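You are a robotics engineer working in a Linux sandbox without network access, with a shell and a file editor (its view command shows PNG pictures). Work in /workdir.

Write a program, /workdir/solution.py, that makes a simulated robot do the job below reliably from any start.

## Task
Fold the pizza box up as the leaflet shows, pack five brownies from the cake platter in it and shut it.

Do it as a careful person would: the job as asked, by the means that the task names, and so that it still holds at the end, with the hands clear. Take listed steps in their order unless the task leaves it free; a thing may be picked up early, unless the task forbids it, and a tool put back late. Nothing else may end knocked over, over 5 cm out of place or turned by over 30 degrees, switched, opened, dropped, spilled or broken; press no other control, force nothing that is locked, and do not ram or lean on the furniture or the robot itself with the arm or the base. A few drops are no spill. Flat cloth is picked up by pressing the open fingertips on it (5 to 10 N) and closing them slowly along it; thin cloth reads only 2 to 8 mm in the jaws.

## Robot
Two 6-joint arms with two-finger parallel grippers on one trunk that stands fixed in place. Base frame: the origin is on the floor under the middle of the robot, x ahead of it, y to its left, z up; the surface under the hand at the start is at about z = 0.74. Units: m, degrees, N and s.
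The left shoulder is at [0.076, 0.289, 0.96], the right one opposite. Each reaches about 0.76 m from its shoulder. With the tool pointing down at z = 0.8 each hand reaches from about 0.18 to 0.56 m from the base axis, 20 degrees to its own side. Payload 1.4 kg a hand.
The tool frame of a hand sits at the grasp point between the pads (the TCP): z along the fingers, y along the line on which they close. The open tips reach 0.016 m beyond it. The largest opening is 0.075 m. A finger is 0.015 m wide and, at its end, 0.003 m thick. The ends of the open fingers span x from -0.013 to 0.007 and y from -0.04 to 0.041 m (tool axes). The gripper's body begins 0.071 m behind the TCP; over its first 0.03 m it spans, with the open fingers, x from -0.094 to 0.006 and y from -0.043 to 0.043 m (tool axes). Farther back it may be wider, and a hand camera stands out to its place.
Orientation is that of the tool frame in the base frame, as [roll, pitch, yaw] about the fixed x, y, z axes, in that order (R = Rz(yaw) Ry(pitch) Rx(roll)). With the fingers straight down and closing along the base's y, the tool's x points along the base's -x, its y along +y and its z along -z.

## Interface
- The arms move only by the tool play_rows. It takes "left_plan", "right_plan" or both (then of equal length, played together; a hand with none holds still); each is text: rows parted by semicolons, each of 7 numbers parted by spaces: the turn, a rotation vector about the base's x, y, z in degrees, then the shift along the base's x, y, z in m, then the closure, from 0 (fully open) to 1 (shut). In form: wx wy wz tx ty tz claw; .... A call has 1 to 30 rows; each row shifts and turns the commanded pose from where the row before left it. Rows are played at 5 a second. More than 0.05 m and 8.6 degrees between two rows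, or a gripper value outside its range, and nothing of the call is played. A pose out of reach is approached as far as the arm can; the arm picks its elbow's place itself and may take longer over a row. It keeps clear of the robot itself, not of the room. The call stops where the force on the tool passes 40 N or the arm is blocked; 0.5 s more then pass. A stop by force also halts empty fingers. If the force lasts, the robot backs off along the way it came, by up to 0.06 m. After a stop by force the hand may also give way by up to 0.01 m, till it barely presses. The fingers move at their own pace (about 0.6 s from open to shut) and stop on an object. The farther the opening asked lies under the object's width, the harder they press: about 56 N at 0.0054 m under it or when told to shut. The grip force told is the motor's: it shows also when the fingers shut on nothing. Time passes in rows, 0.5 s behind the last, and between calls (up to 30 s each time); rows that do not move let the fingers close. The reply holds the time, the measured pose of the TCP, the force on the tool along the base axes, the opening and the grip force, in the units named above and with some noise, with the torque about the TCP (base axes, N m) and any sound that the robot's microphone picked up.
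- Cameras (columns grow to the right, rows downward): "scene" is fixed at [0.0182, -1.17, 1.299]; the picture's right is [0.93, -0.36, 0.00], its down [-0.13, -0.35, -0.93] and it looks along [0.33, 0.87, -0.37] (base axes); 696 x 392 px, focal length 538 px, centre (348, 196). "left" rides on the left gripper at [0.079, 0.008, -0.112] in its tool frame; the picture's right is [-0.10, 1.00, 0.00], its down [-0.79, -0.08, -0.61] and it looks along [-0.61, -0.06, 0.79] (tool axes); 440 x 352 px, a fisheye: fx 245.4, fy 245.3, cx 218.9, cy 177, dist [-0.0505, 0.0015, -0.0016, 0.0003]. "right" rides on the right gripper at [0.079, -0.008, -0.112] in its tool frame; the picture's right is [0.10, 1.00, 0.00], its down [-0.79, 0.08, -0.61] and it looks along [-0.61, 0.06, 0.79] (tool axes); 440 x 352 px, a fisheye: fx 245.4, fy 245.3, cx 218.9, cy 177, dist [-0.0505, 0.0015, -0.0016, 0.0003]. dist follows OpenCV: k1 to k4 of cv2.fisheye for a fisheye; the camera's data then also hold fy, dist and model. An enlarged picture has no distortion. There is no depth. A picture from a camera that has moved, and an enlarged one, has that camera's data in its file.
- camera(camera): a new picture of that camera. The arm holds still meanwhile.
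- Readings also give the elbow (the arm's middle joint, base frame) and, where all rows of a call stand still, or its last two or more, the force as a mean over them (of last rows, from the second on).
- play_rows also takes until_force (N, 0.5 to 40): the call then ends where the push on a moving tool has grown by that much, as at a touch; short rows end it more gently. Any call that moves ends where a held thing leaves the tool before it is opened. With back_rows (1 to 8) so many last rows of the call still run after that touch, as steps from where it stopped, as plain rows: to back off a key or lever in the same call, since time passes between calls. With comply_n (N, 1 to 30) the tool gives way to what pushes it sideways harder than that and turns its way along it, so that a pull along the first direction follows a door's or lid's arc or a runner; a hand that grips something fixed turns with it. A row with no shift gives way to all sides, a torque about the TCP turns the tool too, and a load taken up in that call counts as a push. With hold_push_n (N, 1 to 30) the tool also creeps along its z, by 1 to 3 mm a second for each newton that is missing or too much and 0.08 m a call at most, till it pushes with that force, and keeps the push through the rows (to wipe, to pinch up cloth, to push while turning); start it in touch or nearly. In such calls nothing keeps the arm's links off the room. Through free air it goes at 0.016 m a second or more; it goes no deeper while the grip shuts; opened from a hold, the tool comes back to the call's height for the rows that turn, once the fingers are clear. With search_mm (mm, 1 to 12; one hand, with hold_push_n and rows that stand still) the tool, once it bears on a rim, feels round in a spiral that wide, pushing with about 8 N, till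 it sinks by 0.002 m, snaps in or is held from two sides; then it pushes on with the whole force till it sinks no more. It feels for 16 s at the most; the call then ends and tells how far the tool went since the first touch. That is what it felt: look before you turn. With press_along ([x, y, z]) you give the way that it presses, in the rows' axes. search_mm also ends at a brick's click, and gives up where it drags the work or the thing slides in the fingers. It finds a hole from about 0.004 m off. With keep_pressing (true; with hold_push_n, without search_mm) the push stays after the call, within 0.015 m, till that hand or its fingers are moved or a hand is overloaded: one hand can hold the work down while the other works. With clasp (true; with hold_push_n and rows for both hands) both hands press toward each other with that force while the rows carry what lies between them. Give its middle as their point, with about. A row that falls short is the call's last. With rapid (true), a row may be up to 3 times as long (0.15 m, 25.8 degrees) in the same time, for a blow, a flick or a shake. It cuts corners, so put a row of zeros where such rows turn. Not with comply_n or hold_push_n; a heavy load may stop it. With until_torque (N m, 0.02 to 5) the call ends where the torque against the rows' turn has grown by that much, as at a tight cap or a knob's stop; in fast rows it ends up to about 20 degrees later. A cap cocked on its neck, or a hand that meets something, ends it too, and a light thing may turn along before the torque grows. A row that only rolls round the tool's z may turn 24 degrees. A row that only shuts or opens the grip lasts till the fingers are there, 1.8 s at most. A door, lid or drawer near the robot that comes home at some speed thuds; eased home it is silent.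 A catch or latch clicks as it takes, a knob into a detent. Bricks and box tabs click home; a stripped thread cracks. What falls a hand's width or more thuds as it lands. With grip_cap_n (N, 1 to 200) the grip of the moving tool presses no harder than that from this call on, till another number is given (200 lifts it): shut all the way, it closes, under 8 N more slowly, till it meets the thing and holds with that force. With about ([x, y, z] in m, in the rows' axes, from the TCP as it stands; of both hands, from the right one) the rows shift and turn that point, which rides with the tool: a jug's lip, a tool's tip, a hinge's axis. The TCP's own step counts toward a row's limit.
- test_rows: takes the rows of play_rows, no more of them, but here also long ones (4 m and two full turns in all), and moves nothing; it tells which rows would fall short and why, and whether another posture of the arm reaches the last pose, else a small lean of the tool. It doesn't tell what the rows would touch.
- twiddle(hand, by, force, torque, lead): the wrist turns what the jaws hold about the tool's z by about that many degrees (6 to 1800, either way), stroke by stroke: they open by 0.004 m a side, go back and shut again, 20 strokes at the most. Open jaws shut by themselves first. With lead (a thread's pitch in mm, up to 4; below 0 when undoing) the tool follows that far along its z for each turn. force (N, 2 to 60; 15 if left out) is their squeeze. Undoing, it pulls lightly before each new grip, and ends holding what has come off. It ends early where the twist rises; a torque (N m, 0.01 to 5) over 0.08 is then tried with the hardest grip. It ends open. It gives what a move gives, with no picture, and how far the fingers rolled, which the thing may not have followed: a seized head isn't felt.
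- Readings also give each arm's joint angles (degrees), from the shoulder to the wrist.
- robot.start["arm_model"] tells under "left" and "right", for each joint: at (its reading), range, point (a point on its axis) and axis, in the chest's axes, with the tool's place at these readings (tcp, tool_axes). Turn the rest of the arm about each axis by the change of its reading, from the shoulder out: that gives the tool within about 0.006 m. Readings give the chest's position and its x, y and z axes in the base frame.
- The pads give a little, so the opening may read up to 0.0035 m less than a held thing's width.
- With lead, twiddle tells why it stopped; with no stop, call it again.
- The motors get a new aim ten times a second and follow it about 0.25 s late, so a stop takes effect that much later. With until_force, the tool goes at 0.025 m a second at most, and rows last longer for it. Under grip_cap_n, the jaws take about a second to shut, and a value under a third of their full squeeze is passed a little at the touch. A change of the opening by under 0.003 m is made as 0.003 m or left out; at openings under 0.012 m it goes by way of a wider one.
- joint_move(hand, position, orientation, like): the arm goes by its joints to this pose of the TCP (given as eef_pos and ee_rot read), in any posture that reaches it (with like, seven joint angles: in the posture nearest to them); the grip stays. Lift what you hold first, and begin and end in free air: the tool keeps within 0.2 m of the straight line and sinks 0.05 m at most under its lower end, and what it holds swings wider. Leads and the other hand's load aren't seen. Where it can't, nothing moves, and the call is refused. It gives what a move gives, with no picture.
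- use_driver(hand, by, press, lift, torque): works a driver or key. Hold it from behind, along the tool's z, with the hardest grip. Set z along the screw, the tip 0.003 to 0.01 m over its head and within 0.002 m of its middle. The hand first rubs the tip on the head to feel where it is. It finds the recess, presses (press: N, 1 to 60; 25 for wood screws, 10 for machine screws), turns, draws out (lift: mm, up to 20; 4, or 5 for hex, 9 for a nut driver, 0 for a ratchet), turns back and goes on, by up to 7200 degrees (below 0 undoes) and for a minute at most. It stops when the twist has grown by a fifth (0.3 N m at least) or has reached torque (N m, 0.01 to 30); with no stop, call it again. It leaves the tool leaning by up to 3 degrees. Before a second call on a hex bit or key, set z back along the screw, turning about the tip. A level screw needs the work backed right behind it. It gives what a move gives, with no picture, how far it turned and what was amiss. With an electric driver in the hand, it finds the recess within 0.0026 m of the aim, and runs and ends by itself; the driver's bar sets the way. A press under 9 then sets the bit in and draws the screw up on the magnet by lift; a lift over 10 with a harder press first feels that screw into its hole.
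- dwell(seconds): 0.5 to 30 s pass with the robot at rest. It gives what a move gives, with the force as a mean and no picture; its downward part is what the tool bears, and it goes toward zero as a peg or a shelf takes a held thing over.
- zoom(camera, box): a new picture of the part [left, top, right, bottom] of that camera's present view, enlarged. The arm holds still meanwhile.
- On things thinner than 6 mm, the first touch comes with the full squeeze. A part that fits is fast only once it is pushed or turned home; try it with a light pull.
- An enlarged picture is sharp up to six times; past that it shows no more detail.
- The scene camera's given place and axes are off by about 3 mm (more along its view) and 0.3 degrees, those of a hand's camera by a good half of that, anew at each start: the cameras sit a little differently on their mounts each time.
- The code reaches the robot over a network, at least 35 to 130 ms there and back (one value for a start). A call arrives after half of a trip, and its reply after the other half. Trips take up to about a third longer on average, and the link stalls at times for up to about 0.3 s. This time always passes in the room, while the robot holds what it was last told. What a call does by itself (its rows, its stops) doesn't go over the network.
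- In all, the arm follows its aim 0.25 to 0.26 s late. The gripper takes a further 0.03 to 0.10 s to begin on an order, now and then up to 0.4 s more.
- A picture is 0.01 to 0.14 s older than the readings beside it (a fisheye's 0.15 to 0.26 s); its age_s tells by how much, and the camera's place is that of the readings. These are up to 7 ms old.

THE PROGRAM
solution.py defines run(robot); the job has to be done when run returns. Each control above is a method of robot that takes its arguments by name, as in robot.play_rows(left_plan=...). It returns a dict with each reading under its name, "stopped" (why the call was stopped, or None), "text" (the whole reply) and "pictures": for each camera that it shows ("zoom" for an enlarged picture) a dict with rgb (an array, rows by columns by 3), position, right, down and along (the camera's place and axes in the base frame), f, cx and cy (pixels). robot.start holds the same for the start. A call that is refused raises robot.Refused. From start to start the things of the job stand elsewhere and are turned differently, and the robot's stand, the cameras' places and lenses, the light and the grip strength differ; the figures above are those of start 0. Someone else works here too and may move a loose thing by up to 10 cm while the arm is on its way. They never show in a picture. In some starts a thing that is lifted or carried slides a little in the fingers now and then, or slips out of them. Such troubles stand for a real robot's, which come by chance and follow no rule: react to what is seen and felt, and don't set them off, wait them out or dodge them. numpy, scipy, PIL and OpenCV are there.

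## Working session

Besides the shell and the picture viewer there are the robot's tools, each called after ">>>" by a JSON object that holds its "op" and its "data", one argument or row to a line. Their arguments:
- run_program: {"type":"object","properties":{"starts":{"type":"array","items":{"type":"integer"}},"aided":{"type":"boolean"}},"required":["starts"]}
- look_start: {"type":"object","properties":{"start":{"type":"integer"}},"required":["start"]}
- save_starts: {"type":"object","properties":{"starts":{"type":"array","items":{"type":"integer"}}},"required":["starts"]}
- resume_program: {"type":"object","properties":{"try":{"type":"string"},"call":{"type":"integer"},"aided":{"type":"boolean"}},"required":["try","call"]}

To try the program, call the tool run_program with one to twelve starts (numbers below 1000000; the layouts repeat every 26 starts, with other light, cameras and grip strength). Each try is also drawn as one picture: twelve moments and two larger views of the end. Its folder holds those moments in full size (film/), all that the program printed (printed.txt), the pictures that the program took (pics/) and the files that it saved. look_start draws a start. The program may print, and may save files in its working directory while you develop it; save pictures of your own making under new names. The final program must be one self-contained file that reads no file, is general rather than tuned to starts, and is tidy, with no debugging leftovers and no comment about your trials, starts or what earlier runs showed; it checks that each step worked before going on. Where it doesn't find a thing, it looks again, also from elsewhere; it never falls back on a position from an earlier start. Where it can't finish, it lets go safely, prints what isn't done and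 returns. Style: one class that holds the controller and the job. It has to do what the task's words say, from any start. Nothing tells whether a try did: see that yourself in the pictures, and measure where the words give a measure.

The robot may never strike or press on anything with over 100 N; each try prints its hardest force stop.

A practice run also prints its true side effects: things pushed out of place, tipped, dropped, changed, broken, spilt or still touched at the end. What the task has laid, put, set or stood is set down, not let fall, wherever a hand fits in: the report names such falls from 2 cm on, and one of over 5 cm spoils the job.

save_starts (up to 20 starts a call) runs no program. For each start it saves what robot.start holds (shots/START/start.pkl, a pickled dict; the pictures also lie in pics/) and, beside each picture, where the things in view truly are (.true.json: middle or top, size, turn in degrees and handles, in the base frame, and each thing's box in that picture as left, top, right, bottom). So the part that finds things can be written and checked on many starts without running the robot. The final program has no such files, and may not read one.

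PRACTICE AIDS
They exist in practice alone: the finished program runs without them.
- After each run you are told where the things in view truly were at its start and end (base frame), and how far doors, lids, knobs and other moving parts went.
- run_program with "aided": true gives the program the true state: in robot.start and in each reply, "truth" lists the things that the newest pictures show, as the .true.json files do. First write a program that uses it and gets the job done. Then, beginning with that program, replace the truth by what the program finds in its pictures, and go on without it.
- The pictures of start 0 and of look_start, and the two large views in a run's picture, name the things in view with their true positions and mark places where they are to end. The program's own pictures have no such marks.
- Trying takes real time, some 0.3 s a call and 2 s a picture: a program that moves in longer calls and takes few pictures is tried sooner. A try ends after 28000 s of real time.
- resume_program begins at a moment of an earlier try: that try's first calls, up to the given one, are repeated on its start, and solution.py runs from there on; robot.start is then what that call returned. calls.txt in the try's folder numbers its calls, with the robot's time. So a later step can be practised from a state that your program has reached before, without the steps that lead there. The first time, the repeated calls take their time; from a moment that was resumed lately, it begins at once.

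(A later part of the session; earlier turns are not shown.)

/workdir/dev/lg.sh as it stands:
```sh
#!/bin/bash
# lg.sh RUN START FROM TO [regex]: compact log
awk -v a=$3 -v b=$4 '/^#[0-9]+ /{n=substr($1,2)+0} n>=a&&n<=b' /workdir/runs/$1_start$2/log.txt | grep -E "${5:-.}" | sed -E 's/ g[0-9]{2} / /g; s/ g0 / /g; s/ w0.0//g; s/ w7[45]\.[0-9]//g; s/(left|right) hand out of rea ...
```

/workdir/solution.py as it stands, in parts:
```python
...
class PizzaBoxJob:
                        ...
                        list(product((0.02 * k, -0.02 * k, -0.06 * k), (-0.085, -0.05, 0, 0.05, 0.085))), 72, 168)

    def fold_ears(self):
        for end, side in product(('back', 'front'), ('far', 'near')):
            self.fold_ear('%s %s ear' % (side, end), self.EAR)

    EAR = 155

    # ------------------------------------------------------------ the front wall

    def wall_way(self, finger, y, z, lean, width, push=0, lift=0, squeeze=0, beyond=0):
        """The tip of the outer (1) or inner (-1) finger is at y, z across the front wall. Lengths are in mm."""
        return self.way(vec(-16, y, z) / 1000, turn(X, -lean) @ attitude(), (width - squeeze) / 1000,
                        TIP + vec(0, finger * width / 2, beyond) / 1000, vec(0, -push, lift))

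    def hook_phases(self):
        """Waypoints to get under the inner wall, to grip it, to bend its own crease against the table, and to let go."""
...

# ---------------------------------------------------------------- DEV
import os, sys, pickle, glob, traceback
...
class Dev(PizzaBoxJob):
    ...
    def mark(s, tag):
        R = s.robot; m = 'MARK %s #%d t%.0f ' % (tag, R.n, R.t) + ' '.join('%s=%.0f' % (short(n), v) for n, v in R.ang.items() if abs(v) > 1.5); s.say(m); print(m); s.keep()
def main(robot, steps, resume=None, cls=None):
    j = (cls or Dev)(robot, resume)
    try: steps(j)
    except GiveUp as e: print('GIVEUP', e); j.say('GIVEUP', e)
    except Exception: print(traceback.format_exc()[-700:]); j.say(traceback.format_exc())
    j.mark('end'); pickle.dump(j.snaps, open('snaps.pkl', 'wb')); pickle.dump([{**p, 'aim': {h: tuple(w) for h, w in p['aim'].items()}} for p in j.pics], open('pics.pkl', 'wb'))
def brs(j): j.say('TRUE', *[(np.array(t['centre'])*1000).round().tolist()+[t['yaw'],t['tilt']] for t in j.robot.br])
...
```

```bash
cd /workdir; for r in 038 040 046 047 048; do echo "=== $r"; python3 - <<E
s=open('runs/${r}_start1/solution.py').read()
i=s.index("j.mark('end'); pickle.dump"); print(s[s.index('\n',i)+1:])
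E
done; python3 - <<'E'
for r in ('040','046'):
    s=open('/workdir/runs/%s_start1/solution.py'%r).read()
    print('=====',r); print(s[s.index('# ------------------------------------------------------------ the front wall'):s.index('# ---------------------------------------------------------------- DEV')])
E
```

```text
=== 038
def truth(j,*names,sp=1.5):
    for h in names or HINGES: j.expect(h,j.robot.ang.get(h,0),sp)
def steps(j):
    truth(j)
    for k in range(2):
        j.lift_inner_wall(); truth(j); j.look('left'); j.mark('pinched')
        if j.robot.ang['wall top']+j.robot.ang['inner wall']>13 or START<0: break
    for s in('far side','near side'):
        if j.robot.ang[s]<75: j.straighten(s)
    j.roll_front_wall(); j.mark('rolled')
    truth(j); j.observe('left',j.snap('left')); j.let_go(); j.observe('right',j.snap('right'))
def run(robot): main(robot,steps,'037')

=== 040
def truth(j,*names,sp=1.5):
    for h in names or HINGES: j.expect(h,j.robot.ang.get(h,0),sp)
def steps(j):
    truth(j)
    j.roll_front_wall(); j.mark('rolled')
    truth(j); j.observe('left',j.snap('left')); j.let_go(); j.observe('right',j.snap('right'))
def run(robot): main(robot,steps,'038')

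=== 046
def truth(j,*names,sp=1.5):
    for h in names or HINGES: j.expect(h,j.robot.ang.get(h,0),sp)
def steps(j):
    truth(j)
    inner=partial(j.wall_way,-1); outer=partial(j.wall_way,1)
    def phases():
        return [[outer(175, 70, 48, 75), outer(158, 12, 48, 75)],
                [outer(141, 14, 48, 75, 0.5, 0.5), outer(134, 27, 48, 75, 1.5, 1.8), outer(121, 37, 52, 75, 3, 1.5), outer(110, 43, 58, 75, 3.5, 0.5)],
                [outer(110, 43, 58, 53, 3.3), inner(74, 80, 48, 54, 2.5, -1), inner(65, 60, 27, 56, 0, -5)],
                [inner(66, 38, 12, 42, -1.5, -5), inner(78, 24, 3, 28, 0, -3), inner(88, 20, 0, 16, 0, -2), inner(93, 19, 0, 10, 0, -2, 10)],
                [inner(85, 18, 0, 27), inner(85, 100, 0, 27)]]
    j.arrange([Choice(0, 'left', phases)], list(product((0, -0.03), (-0.05, -0.07, -0.085))), 18, 'front wall')
    above, rise, over, down, away = phases()
    def go(tag,ways,**k):
        j.move({'left':ways},**{'step':0.008,'still':1,**k}); t=j.reading['text']
        z=j.in_box('left',TIP-j.width('left')/2*Y)[0]*1e3; j.say(tag,'inner',z[1:].round(),[l for l in t.split('\n') if l[:4] not in ('left','righ','ches','time')][:3]); return z[2]
    j.settle({'left':above},0.003)
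    go('rise',rise)
    for w in over: z=go('over',[w])
    for k in range(8):
        z=go('press',[inner(63,min(z,56),20,52,-0.5,-min(10+4*k,22))],still=4)
        if z<42: break
    for w in down[1 if z<38 else 0:-1]: go('down',[w])
    go('home',down[-1:],still=4,grip_cap_n=200)
    j.settle({'left': away}, 0.03); j.mark('rolled')
    truth(j); j.observe('left',j.snap('left')); j.let_go(); j.observe('right',j.snap('right'))
def run(robot): main(robot,steps,'040')

=== 047
def truth(j,*names,sp=1.5):
    for h in names or HINGES: j.expect(h,j.robot.ang.get(h,0),sp)
def steps(j):
    inner=partial(j.wall_way,-1); outer=partial(j.wall_way,1)
    def go(tag,ways,**k):
        j.move({'left':ways},**{'step':0.008,'still':2,**k}); t=j.reading['text']; j.say(tag,[l for l in t.split('\n') if l[:4] not in ('left','righ','ches','time')][:3])
        return 'lick' in t
    ok=(go('A',[inner(93,19,0,10,0,-2,10)],still=15) or go('B',[inner(93,19,7,10,0,-2,10)],still=6) or go('B2',[inner(93,19,0,10,0,-2,10)],still=6)
      or go('C',[outer(103,19,0,17,0,-1),outer(103,8,0,17,0,-4)]) or go('C2',[outer(103,8,0,10,0,-3,10)],still=10)
      or go('D',[outer(103,8,0,13,0,-3)],still=5) or go('D2',[outer(103,8,0,10,0,-3,10)],still=10)
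      or go('E',[outer(103,8,0,10,0,-15,10)],still=10,grip_cap_n=15) or go('F',[outer(103,25,0,10,0,0,10)],still=10,grip_cap_n=200))
    j.settle({'left': [inner(85, 18, 0, 27), inner(85, 100, 0, 27)]}, 0.03); j.mark('rolled')
    truth(j); j.observe('left',j.snap('left')); j.let_go(); j.observe('right',j.snap('right'))
def run(robot): main(robot,steps,'046')

=== 048
def truth(j,*names,sp=1.5):
    for h in names or HINGES: j.expect(h,j.robot.ang.get(h,0),sp)
def steps(j):
    def go(tag,ways,**k):
        j.move({'left':ways},**{'step':0.008,'still':2,**k}); t=j.reading['text']; j.say(tag,[l for l in t.split('\n') if l[:4] not in ('left','righ','ches','time')][:3], {k:v for k,v in j.reading.items() if 'ound' in k})
        return 'lick' in t
    truth(j)
    j.park('right')
    j.glide('left', j.way(vec(-0.02,0.02,0.045),attitude(90),OPEN)); j.robot.dwell(seconds=8); j.observe('left',j.snap('left'))
    j.robot.zoom(camera='left',box=[110,60,330,236])
    top=lambda z,F=0: j.way(vec(-0.016,0.096,z),attitude(-90),0,force=-F*Z)
    j.glide('left',top(0.075),0.003)
    go('touch',[top(0.06),top(0.055,3)])
    for F in (10,18,27): go('press',[top(0.054,F)],still=8)
    j.settle({'left':[top(0.056,5),top(0.07),top(0.12)]},0.03); j.mark('pressed')
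    j.glide('left', j.way(vec(-0.02,0.02,0.045),attitude(90),OPEN)); j.observe('left',j.snap('left'))
    j.robot.zoom(camera='left',box=[110,60,330,236])
def run(robot): main(robot,steps,'047')

===== 040
# ------------------------------------------------------------ the front wall

    def roll_phases(self, pitch):
        """Waypoints to get under the inner wall, to bring it over the ears and down, to squeeze it home and to let go."""
        def at(y, z, lean, width, push=0, lift=0, squeeze=0):
            return self.way(vec(-8, y, z) / 1000, turn(X, -lean) @ attitude(0, pitch), (width - squeeze) / 1000,
                            vec(-0.001, -width / 2000, TIP[2]), vec(0, -push, lift))

        return [[at(222, 60, 40, 0), at(220, 10, 40, 0)],
                [at(218, 3, 40, 0), at(218, 3, 40, 0, 0, -2), at(217, 3, 40, 0, 0, -2), at(214, 3, 40, 0, 1, -1), at(201, 5, 40, 0, 2.5),
                 at(197, 30, 20, 0, 2.5), at(186, 54, -5, 0, 2, -0.5), at(161, 75, -20, 0, 1.6, -1), at(132, 82, -24, 0, 1.3, -1),
                 at(112, 78, -24, 0, 1.2, -1.3), at(101, 74, -15, 0, 1.2, -1.8), at(94, 68, 5, 30, 1.1, -2.2), at(92, 66, 22, 58, 1, -2.4),
                 at(91, 66, 42, 56, 1, -2.4)],
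                [at(77, 62, 34, 50, 1, -2.4), at(69, 47, 21, 46, 1.2, -2.4)],
                [at(73, 31, 7, 36, 1.6, -1.9), at(83, 20, 0, 23, 2, -1), at(89, 18, 0, 15, 2.3, -0.5)],
                [at(93, 18, 0, 10, 2.5, -2, 10)],
                [at(85, 18, 0, 27), at(85, 100, 0, 27)]]

    def lift_inner_wall(self):
        choice = self.arrange([Choice(0, 'left', partial(self.pinch_phases, 'inner wall', -0.022, attitude()))])
        self.pinch('left', choice.phases())

    def roll_front_wall(self):
        choices = [Choice(0.2 * pitch, 'left', partial(self.roll_phases, pitch)) for pitch in (0, 10)]
        above, under, over, down, home, away = self.arrange(
            choices, list(product((0, -0.03), (-0.05, -0.07, -0.085))), 18, 'front wall').phases()
        if self.settle({'left': above}, 0.002):
            for part in (under[:6],under[6:8], under[8:10], under[10:12], under[12:], *([w] for w in over + down)):
                self.move({'left': part}, step=0.012)
            self.move({'left': home}, still=4, grip_cap_n=200)
        self.settle({'left': away}, 0.03)



===== 046
# ------------------------------------------------------------ the front wall

    def wall_way(self, finger, y, z, lean, width, push=0, lift=0, squeeze=0, beyond=0):
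        """The tip of the outer (1) or inner (-1) finger is at y, z across the front wall. Lengths are in mm."""
        return self.way(vec(-16, y, z) / 1000, turn(X, -lean) @ attitude(), (width - squeeze) / 1000,
                        TIP + vec(0, finger * width / 2, beyond) / 1000, vec(0, -push, lift))

    def hook_phases(self):
        """Waypoints to get under the inner wall, to grip it, to bend its own crease against the table, and to let go."""
        outer, crease = partial(self.wall_way, 1), partial(self.wall_way, 0, beyond=25)
        return [[outer(220, 60, 42, 40), outer(218, 10, 42, 40)],
                [outer(216, 2, 42, 40), outer(216, 2, 42, 40, 0, -2), outer(215, 2, 42, 40, 0, -2), outer(212, 2, 42, 40, 1, -1),
                 outer(198, 4, 42, 40, 2.5), outer(191, 28, 42, 40, 2, 0.5), outer(179, 49, 42, 30, 1.5, 1),
                 outer(170, 38, 42, 15, 1.5, 1), outer(169, 37, 42, 3, 1.5, 1, 3)],
                [crease(159, 5, 35, 0, 0, -4), crease(159, 4, 20, 0, 0, -11), crease(159, 4, -30, 0, 0, -11)],
                [crease(157, 15, -28, 0), crease(147, 38, -28, 0, 1, 1), crease(132, 50, -28, 0, 1.5, 1), crease(150, 33, 0, 0)],
                [crease(150, 35, 0, 30), crease(150, 90, 0, 30)]]

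    def roll_phases(self):
        """Waypoints to raise the front wall, to bring the inner wall down over the ears, to squeeze it home and to let go."""
        outer, inner = partial(self.wall_way, 1), partial(self.wall_way, -1)
        return [[outer(175, 70, 48, 75), outer(158, 10, 48, 75)],
                [outer(141, 12, 48, 75, 1, 1), outer(134, 27, 48, 75, 2.5, 2.8), outer(121, 37, 48, 75, 4, 2),
                 outer(106, 41, 48, 75, 5, 0.5)],
                [inner(69, 81, 48, 54, 5, 0), inner(64, 62, 34, 49, 3.8, -1.9), inner(68, 42, 20, 40, 3.8, -3)],
                [inner(76, 27, 6, 28, 4, -2), inner(85, 19, 0, 18, 4, -1)],
                [inner(93, 18, 0, 10, 4, -2, 10)],
                [inner(85, 18, 0, 27), inner(85, 100, 0, 27)]]

    def lift_inner_wall(self):
        choice = self.arrange([Choice(0, 'left', partial(self.pinch_phases, 'inner wall', -0.022, attitude()))])
        self.pinch('left', choice.phases())

    def roll_front_wall(self):
        self.arrange([Choice(0, 'left', partial(self.wall_phases))], list(product((0, -0.03), (-0.05, -0.07, -0.085))), 18, 'front wall')
        above, under, twist, rise, away = self.hook_phases()
        if self.settle({'left': above}, 0.002):
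            self.move({'left': under[:7]}, step=0.012)
            self.move({'left': under[7:]}, step=0.012, still=2)
            for part in twist[:2], twist[2:], rise[:3], rise[3:]:
                self.move({'left': part}, step=0.012)
        self.settle({'left': away}, 0.03)
        self.mark('hooked')
        if self.robot.ang['inner wall'] < 25:
            return
        self.roll()

    def roll(self):
        above, rise, over, down, home, away = self.roll_phases()
        if self.settle({'left': above}, 0.003):
            for part in (rise, *([w] for w in over + down)):
                self.move({'left': part}, step=0.008, still=1)
            self.move({'left': home}, still=4, grip_cap_n=200)
        self.settle({'left': away}, 0.03)

    def wall_phases(self):
        return self.hook_phases() + self.roll_phases()
```

```bash
cd /workdir; W=130 dev/lg.sh 040 1 172 193; echo; W=130 dev/lg.sh 046 1 193 228; echo; W=130 dev/lg.sh 047 1 214 228; echo;  W=130 dev/lg.sh 048 1 227 248
```

```text
#173 arrange B372,-1,0.0 WT=14 nBE=71 fBE=79 nS=78 nFE=76 fS=78 |l -10,222,62 F0,0,1 
#174 brace |r -30,-81,27 F1,-0,1 
#175 brace fFE=66 |r -31,-86,3 F-2,1,20 
#176 arrange SEE l ok 0.68 96 est 359,-3,-0.5 WT~14(14)±1 fS~79(78)±1 fFE~66(66)±1 fBE~79(79)±1 nS~78(78)±1 nFE~76(76)±1 nBE~71(71
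#177 roll_fron |l -7,218,10 F-1,0,1 
#178 roll_fron |l -8,220,9 F0,-0,-1 
#179 roll_fron IW=5 WT=23 FW=7 |l -12,197,31 F-0,3,-1 
#180 roll_fron IW=10 WT=33 FW=28 |l -13,169,75 F-3,4,0 
#181 roll_fron IW=13 WT=57 FW=40 fFE=69 |l -13,125,86 F-2,3,2 
#182 roll_fron IW=12 WT=92 fFE=79 |l -12,116,67 w29.7 F1,2,2 
#183 roll_fron WT=93 FW=43 nFE=82 fFE=85 |l -13,116,47 w54.8 F-1,2,2 
#184 roll_fron IW=10 FW=57 nFE=102 fFE=106 |l -14,102,48 w49.4 g3 F-2,3,2 
#185 roll_fron FW=70 nFE=120 fFE=125 nS=84 |l -14,93,48 w47.3 g5 F-2,3,7 
#186 roll_fron WT=91 IW=8 FW=83 nFE=134 fFE=142 nS=91 |l -13,87,49 w36.7 g6 F-2,3,12 
#187 roll_fron B372,-2,0.0 IW=6 FW=85 nFE=130 |l -13,91,52 w24.0 g7 F-3,4,15 
#188 roll_fron IW=4 FW=88 nFE=129 fFE=140 |l -11,91,53 w16.5 g9 F-1,2,18 
#189 roll_fron WT=86 IW=1 FW=91 nFE=112 fFE=122 nS=88 |l -10,91,54 F-1,2,19 
#190 roll_fron WT=53 FW=49 nFE=77 nS=78 fFE=80 |l -7,107,101 w27.0 F-1,1,0 
MARK rolled #190 WT=53 FW=49 fFE=80 nFE=77 nBE=71 fBE=79 fS=78 nS=78
#191 steps SEE l ok 0.83 81 est 358,-3,-0.6 FW~49(49)±1 WT~53(53)±1 fS~78(78)±1 fFE~80(80)±1 fBE~79(79)±1 nS~79(78)±1 nFE~77(77)±2
#192 let_go |r -32,-87,101 F-0,1,-1 
#193 steps SEE r ok 0.94 253 est 360,-4,-0.7 FW~47(49)±1 WT~52(53)±2 fS~78(78)±1 fFE~80(79)±2 fBE~78(79)±2 nS~78(78)±0 nFE~77(77)±
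MARK end #193 WT=53 FW=49 fFE=79 nFE=77 nBE=71 fBE=79 fS=78 nS=78

#194 arrange B372,-2,0.0 IW=1 WT=53 nBE=71 FW=49 nFE=77 fFE=79 fBE=79 nS=78 |l -16,144,99 F-0,1,0 
#195 brace |r -28,-50,24 F-1,0,1 
#196 brace |r -32,-50,4 F-0,-1,19 
#197 arrange SEE l ok 0.89 98 est 359,-4,-0.6 FW~49(49)±1 WT~54(53)±1 IW~2(1)±1 fS~78(78)±1 fFE~79(79)±2 fBE~79(79)±2 nS~78(78)±1 
#198 steps IW=2 FW=42 |l -17,133,42 F-0,0,2 
#199 go WT=51 FW=81 nFE=88 nS=75 fFE=88 |l -19,88,72 F1,2,0 
rise inner [ 68. 104.] []
#200 go WT=49 FW=82 nFE=90 fFE=89 |l -21,93,64 w53.2 g1 F-1,2,0 
over inner [79. 86.] []
#201 go WT=58 nFE=95 fFE=94 |l -20,89,59 w53.2 F-2,2,0 
over inner [71. 79.] []
#202 go WT=72 IW=8 FW=88 nFE=110 nS=81 fFE=109 |l -19,85,50 w56.7 g1 F-2,-1,5 
over inner [60. 63.] []
#203 go WT=89 IW=10 FW=86 nS=91 fFE=110 |l -19,86,41 w51.6 g3 F-2,-2,7 
press inner [62. 50.] []
#204 go IW=12 |l -18,85,40 w51.6 g2 F0,-1,15 
press inner [61. 49.] []
#205 go IW=14 |l -17,85,40 w51.6 g4 F1,-0,21 
press inner [61. 49.] []
#206 go WT=87 IW=16 nFE=109 fFE=109 |l -19,86,38 w51.8 g4 F0,0,22 
press inner [62. 47.] []
#207 go WT=86 IW=18 |l -20,86,37 w51.8 g4 F-0,0,23 
press inner [61. 46.] []
#208 go IW=20 nFE=108 fFE=108 |l -20,86,37 w51.8 g4 F-0,0,24 
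press inner [62. 46.] []
#209 go WT=84 IW=22 |l -19,86,37 w51.8 g4 F0,1,23 
press inner [62. 45.] []
#210 go WT=82 IW=24 nFE=106 fFE=106 |l -19,86,36 w51.6 g4 F1,1,23 
press inner [62. 45.] []
#211 go IW=26 nFE=105 fFE=105 |l -19,83,41 w43.5 F-1,1,9 
down inner [62. 46.] []
#212 go IW=65 FW=88 nFE=89 nS=89 fFE=89 |l -20,88,24 w27.8 F-1,-1,3 
down inner [75. 25.] []
#213 go IW=77 FW=89 WT=86 |l -19,93,22 w18.1 F-2,2,4 
down inner [84. 22.] []
#214 go IW=104 FW=90 WT=70 fFE=91 |l -19,96,22 w11.9 F-1,3,6 
home inner [90. 22.] []
#215 steps IW=51 WT=53 nS=79 FW=51 nFE=78 fFE=80 |l -16,99,97 w26.7 F0,-0,-0 
MARK rolled #215 IW=51 WT=53 FW=51 fFE=80 nFE=78 nBE=71 fBE=78 fS=78 nS=79
#216 steps SEE l ok 0.93 154 est 359,-4,-0.7 FW~50(51)±1 WT~53(53)±1 IW~52(51)±1 fS~77(78)±1 fFE~80(80)±2 fBE~78(78)±2 nS~79(79)±1
#217 let_go |r -31,-50,101 F-2,-1,-1 
#218 steps SEE r ok 0.89 186 est 360,-3,-0.7 FW~49(51)±2 WT~52(53)±2 IW~52(51)±2 fS~78(78)±2 fFE~80(80)±2 fBE~80(78)±1 nS~78(79)±1
MARK end #218 IW=51 WT=53 FW=51 fFE=80 nFE=78 nBE=71 fBE=78 fS=78 nS=79

#215 go B372,-2,0.0 IW=111 FW=90 WT=69 nFE=90 nBE=71 nS=88 fFE=90 fBE=78 |l -18,98,22 w8.4 F2,-0,7 
A []
#216 go IW=114 WT=66 |l -17,97,23 w9.7 F3,-6,6 
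B []
#217 go IW=107 WT=73 |l -19,98,22 w8.4 F-3,1,4 
B2 []
#218 go IW=109 WT=70 |l -17,95,3 w16.7 F-1,0,5 
C []
#219 go IW=110 |l -15,98,4 w8.4 F1,-0,2 
C2 []
#220 go IW=109 |l -17,97,3 w12.7 F-0,0,-1 
D []
#221 go WT=71 |l -15,98,3 w8.9 F1,-0,1 
D2 []
#222 go |l -15,97,3 w8.9 F-0,-2,13 
E []
#223 go B372,-2,0.0 tilt1 BW=1 |l -16,98,8 w8.9 F1,-2,-8 
F []
#224 steps B373,-2,0.0 BW=0 IW=107 |l -17,99,98 w27.0 F0,0,0 
MARK rolled #224 IW=107 WT=72 FW=90 fFE=90 nFE=90 nBE=71 fBE=78 fS=78 nS=88
#225 steps SEE l ok 0.89 183 est 358,-3,-0.5 FW~90(90)±1 WT~72(72)±1 IW~108(107)±1 fS~78(78)±1 fFE~90(90)±1 fBE~78(78)±2 nS~90(88)
#226 let_go |r -30,-50,100 F0,-0,-1 
#227 steps fS=88 SEE r ok 0.76 302 est 359,-1,-0.6 FW~88(90)±1 WT~72(72)±2 IW~108(107)±2 fS~81(88)±1 fFE~88(90)±2 fBE~80(78)±1 nS~
MARK end #227 IW=107 WT=72 FW=90 fFE=90 nFE=90 nBE=71 fBE=78 fS=88 nS=88

#228 park B373,-2,0.0 WT=72 IW=107 FW=90 nFE=90 nS=88 fS=88 nBE=71 fBE=78 |r -51,-449,225 F2,-1,0 
#229 steps |l -20,25,85 w62.9 F2,-1,0 OOR 6 0.003
#230 steps |l -20,25,83 F1,-1,1 OOR 6 0.018
#231 steps |l -20,25,83 F0,-1,1 OOR 6 0.018
#233 steps SEE l ok 0.92 121 est 359,-3,-0.6 FW~90(90)±1 WT~72(72)±1 IW~107(107)±2 fS~87(88)±1 fFE~89(90)±1 fBE~78(78)±1 nS~88(88)
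#235 steps |l -12,95,83 F-0,1,0 
#236 steps |l -17,100,73 F2,-0,-0 
#237 steps |l -16,96,76 F1,-1,0 
#238 go WT=76 IW=104 |l -18,95,56 F-0,1,4 
touch [] {}
#239 go WT=80 IW=99 |l -18,93,56 F-0,-0,13 heard: click, click
press ['heard: click, click'] {}
#240 go WT=83 IW=96 |l -17,93,55 F0,-0,18 
press [] {}
#241 go WT=89 IW=90 |l -19,94,53 F0,1,27 
press [] {}
#242 steps |l -16,93,119 F-1,-0,-0 
MARK pressed #242 IW=90 WT=89 FW=89 fFE=90 nFE=90 nBE=71 fBE=78 fS=89 nS=89
#243 steps |l -29,24,86 w64.0 F-2,1,1 OOR 6 0.003
#244 steps |l -27,25,86 F-1,0,-0 OOR 6 0.019
#245 steps |l -25,24,85 F-0,-1,0 OOR 6 0.02
#246 steps SEE l ok 0.89 127 est 360,-3,-0.6 FW~91(89)±1 WT~72(89)±1 IW~107(90)±2 fS~88(89)±1 fFE~89(90)±1 fBE~79(78)±1 nS~88(89)±
MARK end #247 IW=90 WT=89 FW=89 fFE=90 nFE=90 nBE=71 fBE=78 fS=89 nS=89
```

```bash
cd /workdir; for s in 1 4; do echo "== $s"; W=135 dev/lg.sh 036 $s 14 165 'PLAN|SLIDE|felt|MARK|GIVEUP|pinch|sweep|stroke|crease|nudge|fold_ear' | grep -v "^#.* nudge |" | awk '{ if ($0 ~ /SEE/) {sub(/ est [-0-9.,]+/,"")}; print}' | cut -c1-125 | head -75; done
```

```text
== 1
PLAN m17 place- r far side -0.075 [90. 0. 0.] 168 [-20. 85.] [ 0. -18. 0.]
#23 pinch |r 152,-75,12 F-1,-2,1 
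#24 pinch |r 154,-72,1 F-1,1,22 
#25 pinch |r 149,-73,1 w67.2 F-1,-0,22 
#26 pinch fS=5 |r 120,-71,35 w48.1 F1,0,12 
#27 pinch |r 151,-75,87 F-3,-1,-1 
#28 crease SEE r ok 0.96 137 fS~6(5)±3
#29 sweep |r 154,-75,12 F-1,-1,-0 
#30 stroke B313,-26,-11.0 fBE=-29 fS=148 nFE=1 fFE=-29 |r 51,-79,19 F4,0,26 |l -24,84,4 F-3,1,25 
#31 sweep fS=78 fBE=-12 fFE=-12 |r 114,-79,41 F-2,-1,1 |l -24,83,4 F1,-0,22 
#32 sweep |r 116,-77,109 F1,1,-0 
felt 161.03457435036043
#33 crease SEE r ok 0.75 158 fS~87(78)±1 fFE~-0(-12)±0 fBE~0(-12)±0
MARK far side #33 fFE=-12 fBE=-12 fS=78
PLAN m-28 place- r near side 0.075 [90. 0. 0.] 168 [60. 85.] [ 90. -30. 0.]
PLAN m17 place[379. 0. -6.] r near side -0.075 [90. 0. 0.] 168 [-20. 85.] [ 0. -18. 0.]
SLIDE to 379,0,-6
PLAN m5 place- r near side -0.04 [90. 0. 0.] 168 [-20. 85.] [ 0. -30. 0.]
#47 pinch |r -153,-38,14 F1,0,1 
#48 pinch |r -154,-41,10 F0,0,0 
#49 pinch |r -154,-43,11 F-0,1,-1 
#50 pinch |r -154,-34,4 F3,1,22 
#51 pinch |r -150,-33,4 w66.2 g8 F1,1,21 
#52 pinch nS=8 |r -124,-39,32 w49.7 F-3,-2,10 
#53 pinch |r -153,-36,90 F2,1,-1 
#54 crease SEE r ok 0.79 59 fS~78(77)±2 fFE~-0(-12)±0 fBE~-0(-12)±0 nS~10(8)±3
#55 sweep |r -157,-41,15 F0,0,1 
#56 stroke B382,-5,-4.0 nS=148 nFE=-32 nBE=-32 |r -60,-42,20 F-5,-1,26 |l -18,82,3 F2,-0,23 
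#57 sweep nS=78 nBE=-15 nFE=-15 |r -113,-41,38 F1,1,-2 |l -16,83,3 F-0,0,24 
#58 sweep |r -112,-42,108 F1,-1,-1 
felt 154.9787614882736
#59 crease SEE r FAIL 0.39 87 anew fS~78(77)±2 fFE~-0(-12)±0 fBE~-0(-12)±0 nS~83(78)±5 nFE~-0(-15)±0 nBE~0(-15)±0
#61 crease |r -58,-66,214 F0,1,-0 
#62 crease SEE r ok 0.90 194 fS~76(77)±1 fFE~-0(-12)±0 fBE~-0(-12)±0 nS~77(78)±1 nFE~-0(-15)±0 nBE~0(-15)±0
MARK near side #62 fFE=-12 nFE=-15 nBE=-15 fBE=-12 fS=77 nS=78
PLAN m14 place- r far back ear [ 0.1 -0.1 0. ] [-60. 0. 0.] 150 [ 0. 135.] [0. 0. 0.]
#69 nudge fBE=154 fS=70 |r 86,-64,36 F-3,-1,0 
#70 nudge fBE=79 |r 65,-117,116 F-1,0,-1 
#71 fold_ear SEE r ok 0.91 154 fS~70(70)±1 fFE~-0(-12)±0 fBE~84(79)±2 nS~76(78)±1 nFE~-0(-15)±0 nBE~0(-15)±0
PLAN m14 place- r near back ear [-0.1 -0.1 0. ] [30. 0. 0.] 150 [ 0. 135.] [0. 0. 0.]
#75 nudge nBE=-11 nS=74 |r -148,-139,21 F-1,-1,4 
#76 nudge nBE=141 nS=73 |r -85,-76,37 F-0,-2,1 
#77 nudge nBE=72 fS=73 |r -65,-124,119 F0,-0,-1 
#78 fold_ear SEE r ok 0.96 127 fS~70(73)±2 fFE~-0(-12)±0 fBE~83(79)±3 nS~72(73)±2 nFE~-0(-15)±0 nBE~81(72)±12
PLAN m-9 place- l far front ear [0.1 0.1 0. ] [30. 0. 0.] 150 [ 0. -70.] [0. 0. 0.]
PLAN m16 place[355. 0. 0.] l far front ear [0.1 0.1 0. ] [60. 0. 0.] 150 [ 0. -135.] [0. 0. 0.]
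SLIDE to 355,0,0
PLAN m11 place- l far front ear [0.1 0.1 0. ] [60. 0. 0.] 150 [ 0. -135.] [0. 0. 0.]
#94 nudge fFE=153 fS=67 |l 90,67,37 F-2,1,1 
#95 nudge fFE=79 |l 69,122,119 F1,-1,-0 
#96 fold_ear SEE l ok 0.80 98 fS~67(67)±1 fFE~84(79)±2 fBE~83(79)±3 nS~73(73)±1 nFE~-0(-15)±0 nBE~82(72)±12
PLAN m10 place- l near front ear [-0.1 0.1 0. ] [-30. 0. 0.] 150 [ 0. -135.] [0. 0. 0.]
#101 nudge nFE=148 nS=70 |l -84,66,37 F0,1,1 
#102 nudge nFE=76 |l -67,119,118 F0,-0,-0 
#103 fold_ear SEE l ok 0.90 123 fS~67(67)±2 fFE~84(79)±2 fBE~83(79)±4 nS~69(70)±1 nFE~81(76)±12 nBE~82(72)±12
MARK ears #103 fFE=79 nFE=76 nBE=72 fBE=79 fS=67 nS=70
PLAN m10 place- l inner wall -0.018 [0. 0. 0.] [ 0. -70.] [0. 0. 0.]
#109 pinch |l -18,174,14 F-0,0,-0 
#110 pinch |l -18,175,2 F1,-4,23 
#111 pinch |l -19,176,2 w62.4 g8 F-0,-2,22 
#112 pinch IW=13 WT=16 fFE=90 |l -19,175,17 w52.7 g6 F1,4,12 OOR other 0.005
#113 pinch IW=-1 WT=2 |l -19,184,22 w71.3 F-0,5,16 OOR other 0.007
#114 pinch fFE=79 |l -11,141,46 F0,1,0 
#115 pinch |l -17,177,88 F-1,-0,-1 
MARK iw #116 fFE=79 nFE=76 nBE=72 fBE=79 fS=68 nS=70
PLAN m8 place- l far side [0.1 0.1 0. ] [ 45. 0. -15.] 98 [ 0. -135.] [0. 0. 0.]
PLAN m8 place- l far side [0.1 0.1 0. ] [ 45. 0. -15.] 98 [ 0. -135.] [0. 0. 0.]
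#125 nudge B370,3,0.0 tilt2 BW=2 fS=92 |l 109,72,37 F5,-0,-1 
#126 nudge B370,3,0.0 BW=-0 fS=78 |l 127,71,111 F1,0,-0 
PLAN m21 place- l near side [-0.1 0.1 0. ] [0. 0. 0.] 98 [ 0. -135.] [0. 0. 0.]
#131 nudge nS=92 |l -115,73,40 F-3,1,1 
#132 nudge nS=78 |l -134,70,114 F0,-0,-1 
MARK end #133 fFE=79 nFE=76 nBE=72 fBE=79 fS=78 nS=78
== 4
PLAN m-30 place- l far side 0.04 [90. 0. 0.] 168 [-60. 50.] [ -0. 18. -18.]
PLAN m8 place[419. 150. 6.] l far side 0.075 [-90. 0. 0.] 168 [-60. -85.] [0. 0. 0.]
SLIDE to 419,150,6
PLAN m5 place- l far side 0.075 [90. 0. 0.] 168 [-20. -85.] [ 0. 18. 0.]
#30 pinch |l 154,76,12 F-2,0,0 
#31 pinch |l 152,75,4 w73.9 F-4,1,24 
#32 pinch |l 147,75,2 w59.9 g8 F1,0,23 
#33 pinch B432,156,3.0 fS=10 |l 131,74,34 w51.0 F4,-1,8 
#34 pinch |l 151,75,84 F-2,1,-0 
#35 crease SEE l ok 0.94 118 fS~7(10)±2
#36 sweep |l 154,74,14 F-2,-0,0 
#37 stroke B382,138,25.0 nBE=1 fBE=1 |l 54,108,1 g1 F4,6,18 |r -31,-102,2 F-3,-1,21 
#38 sweep fS=12 |l 111,80,40 F-4,2,0 |r -31,-100,2 F0,0,19 
#39 sweep |l 113,79,108 F1,1,0 
felt 182.45651845200769
#40 crease SEE l ok 0.97 117 anew fS~6(12)±2
PLAN m-15 place- l far side 0 [90. 0. 0.] 168 [-60. 0.] [-90. 0. 0.]
PLAN m8 place[419. 150. 6.] l far side 0.075 [-90. 0. 0.] 168 [-20. -85.] [ 0. 18. 0.]
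SLIDE to 419,150,6
PLAN m9 place- l far side 0.04 [-90. 0. 0.] 168 [-60. -85.] [ 0. 18. 0.]
#55 pinch |l 154,39,11 F-1,-0,1 
#56 pinch |l 154,40,2 F1,-0,22 
#57 pinch |l 148,40,2 w64.4 g9 F-1,-1,24 
#58 pinch fS=58 |l 131,38,36 w54.3 g4 F4,-1,10 
#59 pinch fS=25 |l 151,40,87 F-3,2,-0 
#60 crease SEE l ok 0.85 109 fS~12(25)±4
#61 sweep |l 156,39,14 F-0,-1,1 
#62 stroke B395,153,16.0 fS=148 fFE=-29 fBE=-29 |l 60,53,19 F4,2,26 |r -63,-84,3 F-4,-0,24 
#63 sweep fS=78 fFE=-13 fBE=-13 |l 114,41,41 F-3,1,1 |r -62,-84,3 F1,1,23 
#64 sweep |l 116,41,108 F1,-1,-1 
felt 156.16547745171184
#65 crease SEE l ok 0.91 111 fS~77(78)±1 fFE~-0(-13)±0 fBE~0(-13)±0
MARK far side #65 fS=78 fFE=-13 fBE=-13
PLAN m0 place- l near side 0.04 [-90. 0. 0.] 168 [-20. -85.] [ 0. 30. 0.]
PLAN m13 place[419. 0. -6.] r near side -0.075 [90. 0. 0.] 168 [20. 85.] [ 0. -18. 0.]
SLIDE to 419,0,-6
PLAN m10 place- l near side 0.075 [-90. 0. 0.] 168 [-20. -85.] [ 0. 18. 0.]
#79 pinch |l -156,76,13 F0,0,1 
#80 pinch |l -154,76,12 F-1,1,1 
#81 pinch |l -151,73,1 F-2,0,24 
#82 pinch |l -145,73,0 w69.2 F-0,-0,23 
#83 pinch B408,35,-1.0 nS=48 |l -131,73,39 w60.2 g4 F-2,1,13 
#84 pinch B409,35,-1.0 nS=20 |l -151,74,86 F1,-1,-0 
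#85 crease SEE l ok 0.79 124 fS~76(77)±2 fFE~-0(-13)±0 fBE~0(-13)±0 nS~14(20)±3
#86 sweep |l -156,74,15 F-0,0,1 
#87 stroke B411,34,-2.0 nFE=-70 nBE=-70 nS=160 |l -59,76,17 g1 F-4,-1,26 |r -25,-86,1 F1,0,23 
#88 sweep nFE=-35 nS=81 nBE=-35 |l -111,76,39 F2,-1,-0 |r -21,-86,2 F1,0,23 
#89 sweep |l -114,76,111 F0,0,-0 
felt 159.33969048293463
#90 crease SEE l FAIL 0.37 91 anew fS~76(77)±2 fFE~-0(-13)±0 fBE~0(-13)±0 nS~83(81)±5 nFE~-0(-35)±0 nBE~0(-35)±0
#92 crease |l -114,105,212 F-1,1,-1 
#93 crease SEE l ok 0.90 177 fS~79(77)±1 fFE~-0(-13)±0 fBE~0(-13)±0 nS~84(81)±3 nFE~-0(-35)±0 nBE~0(-35)±0
MARK near side #93 nS=81 nBE=-35 nFE=-35 fS=77 fFE=-13 fBE=-13
PLAN m14 place- r far back ear [ 0.1 -0.1 0. ] [-60. 0. -15.] 160 [ 0. 135.] [0. 0. 0.]
#101 nudge fBE=164 fS=71 |r 92,-62,36 F-1,-1,0 
#102 nudge fBE=85 |r 63,-113,117 F0,-0,-1 
#103 fold_ear SEE r ok 0.93 176 fS~71(71)±1 fFE~-0(-13)±0 fBE~90(85)±2 nS~83(81)±2 nFE~-0(-35)±0 nBE~0(-35)±0
PLAN m14 place- r near back ear [-0.1 -0.1 0. ] [60. 0. 0.] 160 [ 0. 135.] [0. 0. 0.]
#107 nudge FW=-2 WT=2 nS=79 |r -134,-138,42 F-1,-0,12 
#108 nudge FW=0 nS=82 nBE=5 |r -88,-61,32 F-1,-1,0 
#110 fold_ear SEE r ok 0.74 128 fS~70(71)±1 fFE~-0(-13)±0 fBE~89(85)±2 nS~80(82)±1 nFE~-0(-35)±0 nBE~87(5)±12
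PLAN m13 place- l far front ear [0.1 0.1 0. ] [ 60. 0. -15.] 160 [ 0. -135.] [0. 0. 0.]
#119 nudge fFE=158 fS=65 |l 94,65,36 F-2,2,0 
#120 nudge fFE=82 |l 66,111,119 F0,-1,-1 
#121 fold_ear SEE l ok 0.78 97 fS~66(65)±2 fFE~87(82)±1 fBE~89(85)±3 nS~79(81)±2 nFE~-0(-35)±0 nBE~87(5)±12
PLAN m14 place- l near front ear [-0.1 0.1 0. ] [-60. 0. 0.] 160 [ 0. -135.] [0. 0. 0.]
#125 nudge nFE=-30 |l -138,138,22 F1,-1,0 
#126 nudge nFE=151 nS=73 |l -88,68,32 F1,0,0 
#127 nudge nFE=78 |l -59,125,116 F-1,1,-1 
#128 fold_ear SEE l ok 0.94 173 fS~66(65)±2 fFE~86(82)±2 fBE~89(85)±3 nS~73(73)±1 nFE~88(78)±12 nBE~87(4)±12
MARK ears #128 nS=73 nBE=4 nFE=78 fS=65 fFE=82 fBE=85
PLAN m9 place- l inner wall -0.018 [0. 0. 0.] [-30. -70.] [0. 0. 0.]
#134 pinch |l -17,177,15 F-1,-0,0 
#135 pinch |l -19,175,13 F1,0,0 
#136 pinch |l -17,176,3 F0,-1,23 
```

```bash
cd /workdir; for r in 037 038; do awk '/pinch|PLAN|MARK/' runs/${r}_start1/log.txt | sed -E 's/ t[0-9]+ / /; s/:[0-9]+//' | cut -c1-120 | head -24; echo; done; for s in 6 13 20; do echo "== $s"; grep -E "pinch|felt|PLAN.*side|GIVE" runs/036_start$s/log.txt | grep -E "w[456][0-9]|w7[0-3]|felt|PLAN|GIVE" | sed -E 's/ t[0-9]+ / /; s/:[0-9]+//; s/ cpu.*//' | cut -c1-110 | head -24; done
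```

```text
PLAN m13 place- l inner wall -0.022 [0. 0. 0.] cpu0.0
#137 pinch  |l -23,175,14 w74.8 g0 F0,0,1 
#138 pinch  |l -22,177,3 w74.5 g0 F1,-3,23 
#139 pinch B370,7,0.0  |l -23,177,3 w66.7 g8 F0,-2,23 
#140 pinch B371,4,0.0 WT=7 fFE=74 |l -23,166,20 w49.4 g0 F-0,3,10 
#141 pinch  |l -23,174,86 w75.1 g0 F1,-1,-1 
MARK pinched #142 WT=7 fFE=74 nFE=76 nBE=72 fBE=79 fS=78 nS=78
PLAN m24 place- l 0 [  0. -70.] [0. 0. 0.] cpu0.0
MARK rolled #160 IW=2 WT=10 fFE=74 nFE=76 nBE=72 fBE=79 fS=78 nS=78
MARK end #163 IW=2 WT=10 fFE=74 nFE=76 nBE=72 fBE=79 fS=78 nS=78

PLAN m-1 place- l inner wall -0.022 [0. 0. 0.] cpu0.0
PLAN m-1 place- l inner wall -0.022 [0. 0. 0.] cpu0.0
#166 pinch  |l -23,174,17 w74.5 g0 F0,0,0 
#167 pinch  |l -24,176,12 w74.5 g0 F0,0,0 
#168 pinch  |l -21,177,1 w74.5 g0 F-1,-2,20 
#169 pinch B370,7,0.0  |l -21,176,1 w65.9 g12 F-0,-0,22 
#170 pinch B372,-1,0.0 IW=12 WT=35 fFE=66 |l -21,168,20 w50.5 g8 F-1,4,10 
#171 pinch IW=-0 WT=14 |l -20,174,87 w75.1 g0 F1,-1,-1 
MARK pinched #172 WT=14 fFE=66 nFE=76 nBE=71 fBE=79 fS=78 nS=78
PLAN m20 place- l 0 [  0. -70.] [0. 0. 0.] cpu0.0
MARK rolled #190 IW=7 WT=35 FW=62 fFE=82 nFE=82 nBE=71 fBE=79 fS=78 nS=78
MARK end #193 IW=7 WT=35 FW=62 fFE=82 nFE=82 nBE=71 fBE=79 fS=78 nS=78

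== 6
PLAN m1 place- l far side 0.075 [-90.   0.   0.] 168 [-20. -85.] [-45.   0.   0.]
PLAN m16 place[288.  50.   0.] r far side -0.075 [90.  0.  0.] 168 [-20.  85.] [ 45. -18.   0.]
PLAN m19 place- r far side -0.075 [90.  0.  0.] 168 [20. 85.] [ 45. -18.   0.]
#31 pinch  |r 147,-76,-1 w65.3 g12 F-2,-0,21 
#32 pinch fS=10 |r 122,-74,32 w49.9 g0 F2,1,8 
felt 158.46376920357946
PLAN m-46 place- l near side 0 [-90.   0.   0.] 168 [20.  0.] [0. 0. 0.]
PLAN m-0 place[348. 100.  -6.] r near side -0.04 [90.  0.  0.] 168 [20. 85.] [  0. -18.   0.]
PLAN m-15 place- r near side -0.04 [90.  0.  0.] 168 [60. 85.] [90.  0.  0.]
PLAN m-0 place[348. 100.  -6.] r near side -0.04 [90.  0.  0.] 168 [-20.  85.] [  0. -30.   0.]
PLAN m-1 place- r near side -0.04 [90.  0.  0.] 168 [20. 85.] [  0. -18.   0.]
PLAN m-1 place- r near side -0.04 [90.  0.  0.] 168 [20. 85.] [  0. -18.   0.]
#61 pinch  |r -150,-39,1 w68.1 g9 F-0,0,23 
#62 pinch nS=40 |r -135,-41,34 w51.2 g5 F-3,2,12 
felt 10.501204348832236
PLAN m-16 place- l near side 0.04 [-90.   0.   0.] 168 [ 60. -85.] [0. 0. 0.]
PLAN m-0 place[348. 100.  -6.] r near side -0.04 [90.  0.  0.] 168 [20. 85.] [  0. -18.   0.]
PLAN m-3 place- r near side -0.04 [90.  0.  0.] 168 [-20.  85.] [  0. -18.   0.]
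PLAN m-3 place- r near side -0.04 [90.  0.  0.] 168 [-20.  85.] [  0. -18.   0.]
#87 pinch  |r -148,-40,1 w62.7 g8 F0,0,23 
#88 pinch nS=63 |r -131,-43,31 w51.2 g3 F-5,-2,11 
felt 48.01633061872433
PLAN m-0 place- r near side -0.04 [90.  0.  0.] 168 [-20.  85.] [  0. -30.   0.]
PLAN m-5 place[360. 100.  -6.] r near side -0.04 [90.  0.  0.] 168 [-20.  85.] [  0. -18.   0.]
== 13
PLAN m-23 place- r far side -0.075 [-90.   0.   0.] 168 [-60. -50.] [90.  0.  0.]
PLAN m10 place[425. 150.   6.] l far side 0.075 [-90.   0.   0.] 168 [-60. -85.] [0. 0. 0.]
PLAN m4 place- l far side 0.075 [90.  0.  0.] 168 [-60. -85.] [-45.   0.   0.]
#32 pinch  |l 148,77,-9 w66.8 g13 F1,-1,18 
#33 pinch fS=5 |l 123,76,28 w51.4 g0 F3,-1,8 
felt 195.48728017334773
PLAN m-8 place- l far side 0.075 [90.  0.  0.] 168 [-60. -85.] [-45.   0.   0.]
PLAN m11 place[425. 150.   6.] l far side 0.075 [-90.   0.   0.] 168 [-60. -85.] [-45.   0.   0.]
PLAN m12 place- l far side 0.075 [-90.   0.   0.] 168 [-60. -85.] [-45.   0.   0.]
#63 pinch B438,137,9.0 fS=38 |l 143,75,-6 w59.6 g6 F1,-1,20 
#64 pinch B436,136,9.0 fS=79 |l 122,73,26 w48.0 g0 F3,-1,10 
felt 183.09702221875543
PLAN m-89 place- l far side 0 [90.  0.  0.] 168 [-20.   0.] [0. 0. 0.]
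PLAN m11 place[425. 150.   6.] l far side 0.075 [-90.   0.   0.] 168 [-60. -85.] [-45.   0.   0.]
PLAN m-4 place- l far side 0.04 [90.  0.  0.] 168 [-60. -85.] [-90.   0.   0.]
PLAN m11 place[425. 150.   6.] l far side 0.075 [-90.   0.   0.] 168 [-60. -85.] [-45.   0.   0.]
PLAN m11 place- l far side 0.075 [-90.   0.   0.] 168 [-60. -85.] [-45.   0.   0.]
#102 pinch B428,143,7.0 fS=33 |l 141,75,-5 w59.4 g5 F-1,-0,20 
#103 pinch fS=77 |l 122,73,28 w50.2 g0 F4,-2,10 
felt 182.75742366132698
PLAN m-102 place- l far side 0 [90.  0.  0.] 168 [-20.   0.] [0. 0. 0.]
PLAN m11 place[425. 150.   6.] l far side 0.075 [-90.   0.   0.] 168 [-60. -85.] [-45.   0.   0.]
PLAN m-22 place- l far side 0 [90.  0.  0.] 168 [-60.   0.] [-45.   0. -18.]
PLAN m12 place[425. 150.   6.] l far side 0.075 [-90.   0.   0.] 168 [-60. -85.] [-45.   0.   0.]
== 20
PLAN m8 place- l far side 0.075 [-90.   0.   0.] 168 [-60. -85.] [0. 0. 0.]
PLAN m8 place- l far side 0.075 [-90.   0.   0.] 168 [-60. -85.] [0. 0. 0.]
#30 pinch  |l 147,73,2 w61.4 g14 F3,-3,22 
#31 pinch fS=6 |l 128,73,27 w50.3 g0 F3,-0,11  left hand out of reach, approached as far as the arm can: row 6
felt 33.75621430508194
PLAN m8 place- l far side 0.075 [-90.   0.   0.] 168 [-60. -85.] [0. 0. 0.]
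PLAN m8 place- l far side 0.075 [-90.   0.   0.] 168 [-60. -85.] [0. 0. 0.]
felt 101.60005090993792
PLAN m15 place- l far side 0.04 [-90.   0.   0.] 168 [-60. -85.] [ 0. 18.  0.]
PLAN m17 place[341.  50.   0.] l far side 0.075 [-90.   0.   0.] 168 [-60. -85.] [-45.   0.   0.]
PLAN m16 place- l far side 0.075 [-90.   0.   0.] 168 [-60. -85.] [-45.   0.   0.]
felt 179.75778430224483
PLAN m-29 place- r near side -0.075 [-90.   0.   0.] 168 [20.  0.] [0. 0. 0.]
PLAN m17 place[401.  50.   0.] l near side 0.075 [-90.   0.   0.] 168 [-20. -85.] [ 0. 18.  0.]
PLAN m5 place- r near side -0.075 [90.  0.  0.] 168 [-20.  85.] [0. 0. 0.]
#95 pinch  |r -148,-80,4 w70.5 g9 F-2,-1,26 
#96 pinch nS=29 |r -144,-77,30 w67.8 g11 F-4,0,23  right hand out of reach, approached as far as the arm can: 
#97 pinch B360,39,6.0 nS=9 |r -142,-77,29 w60.2 g0 F-3,-0,17  right hand out of reach, approached as far as th
felt 28.02777238859039
PLAN m4 place- r near side -0.075 [90.  0.  0.] 168 [-20.  85.] [0. 0. 0.]
PLAN m14 place[389.  50.   0.] l near side 0.04 [-90.   0.   0.] 168 [-20. -85.] [ 0. 30.  0.]
PLAN m-12 place- l near side 0 [90.  0.  0.] 168 [ 60. -85.] [-90.   0.   0.]
PLAN m14 place[413.  50.   0.] l near side 0.075 [-90.   0.   0.] 168 [-20. -85.] [ 0. 18.  0.]
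PLAN m10 place- l near side 0.075 [-90.   0.   0.] 168 [-20. -85.] [ 0. 18.  0.]
```

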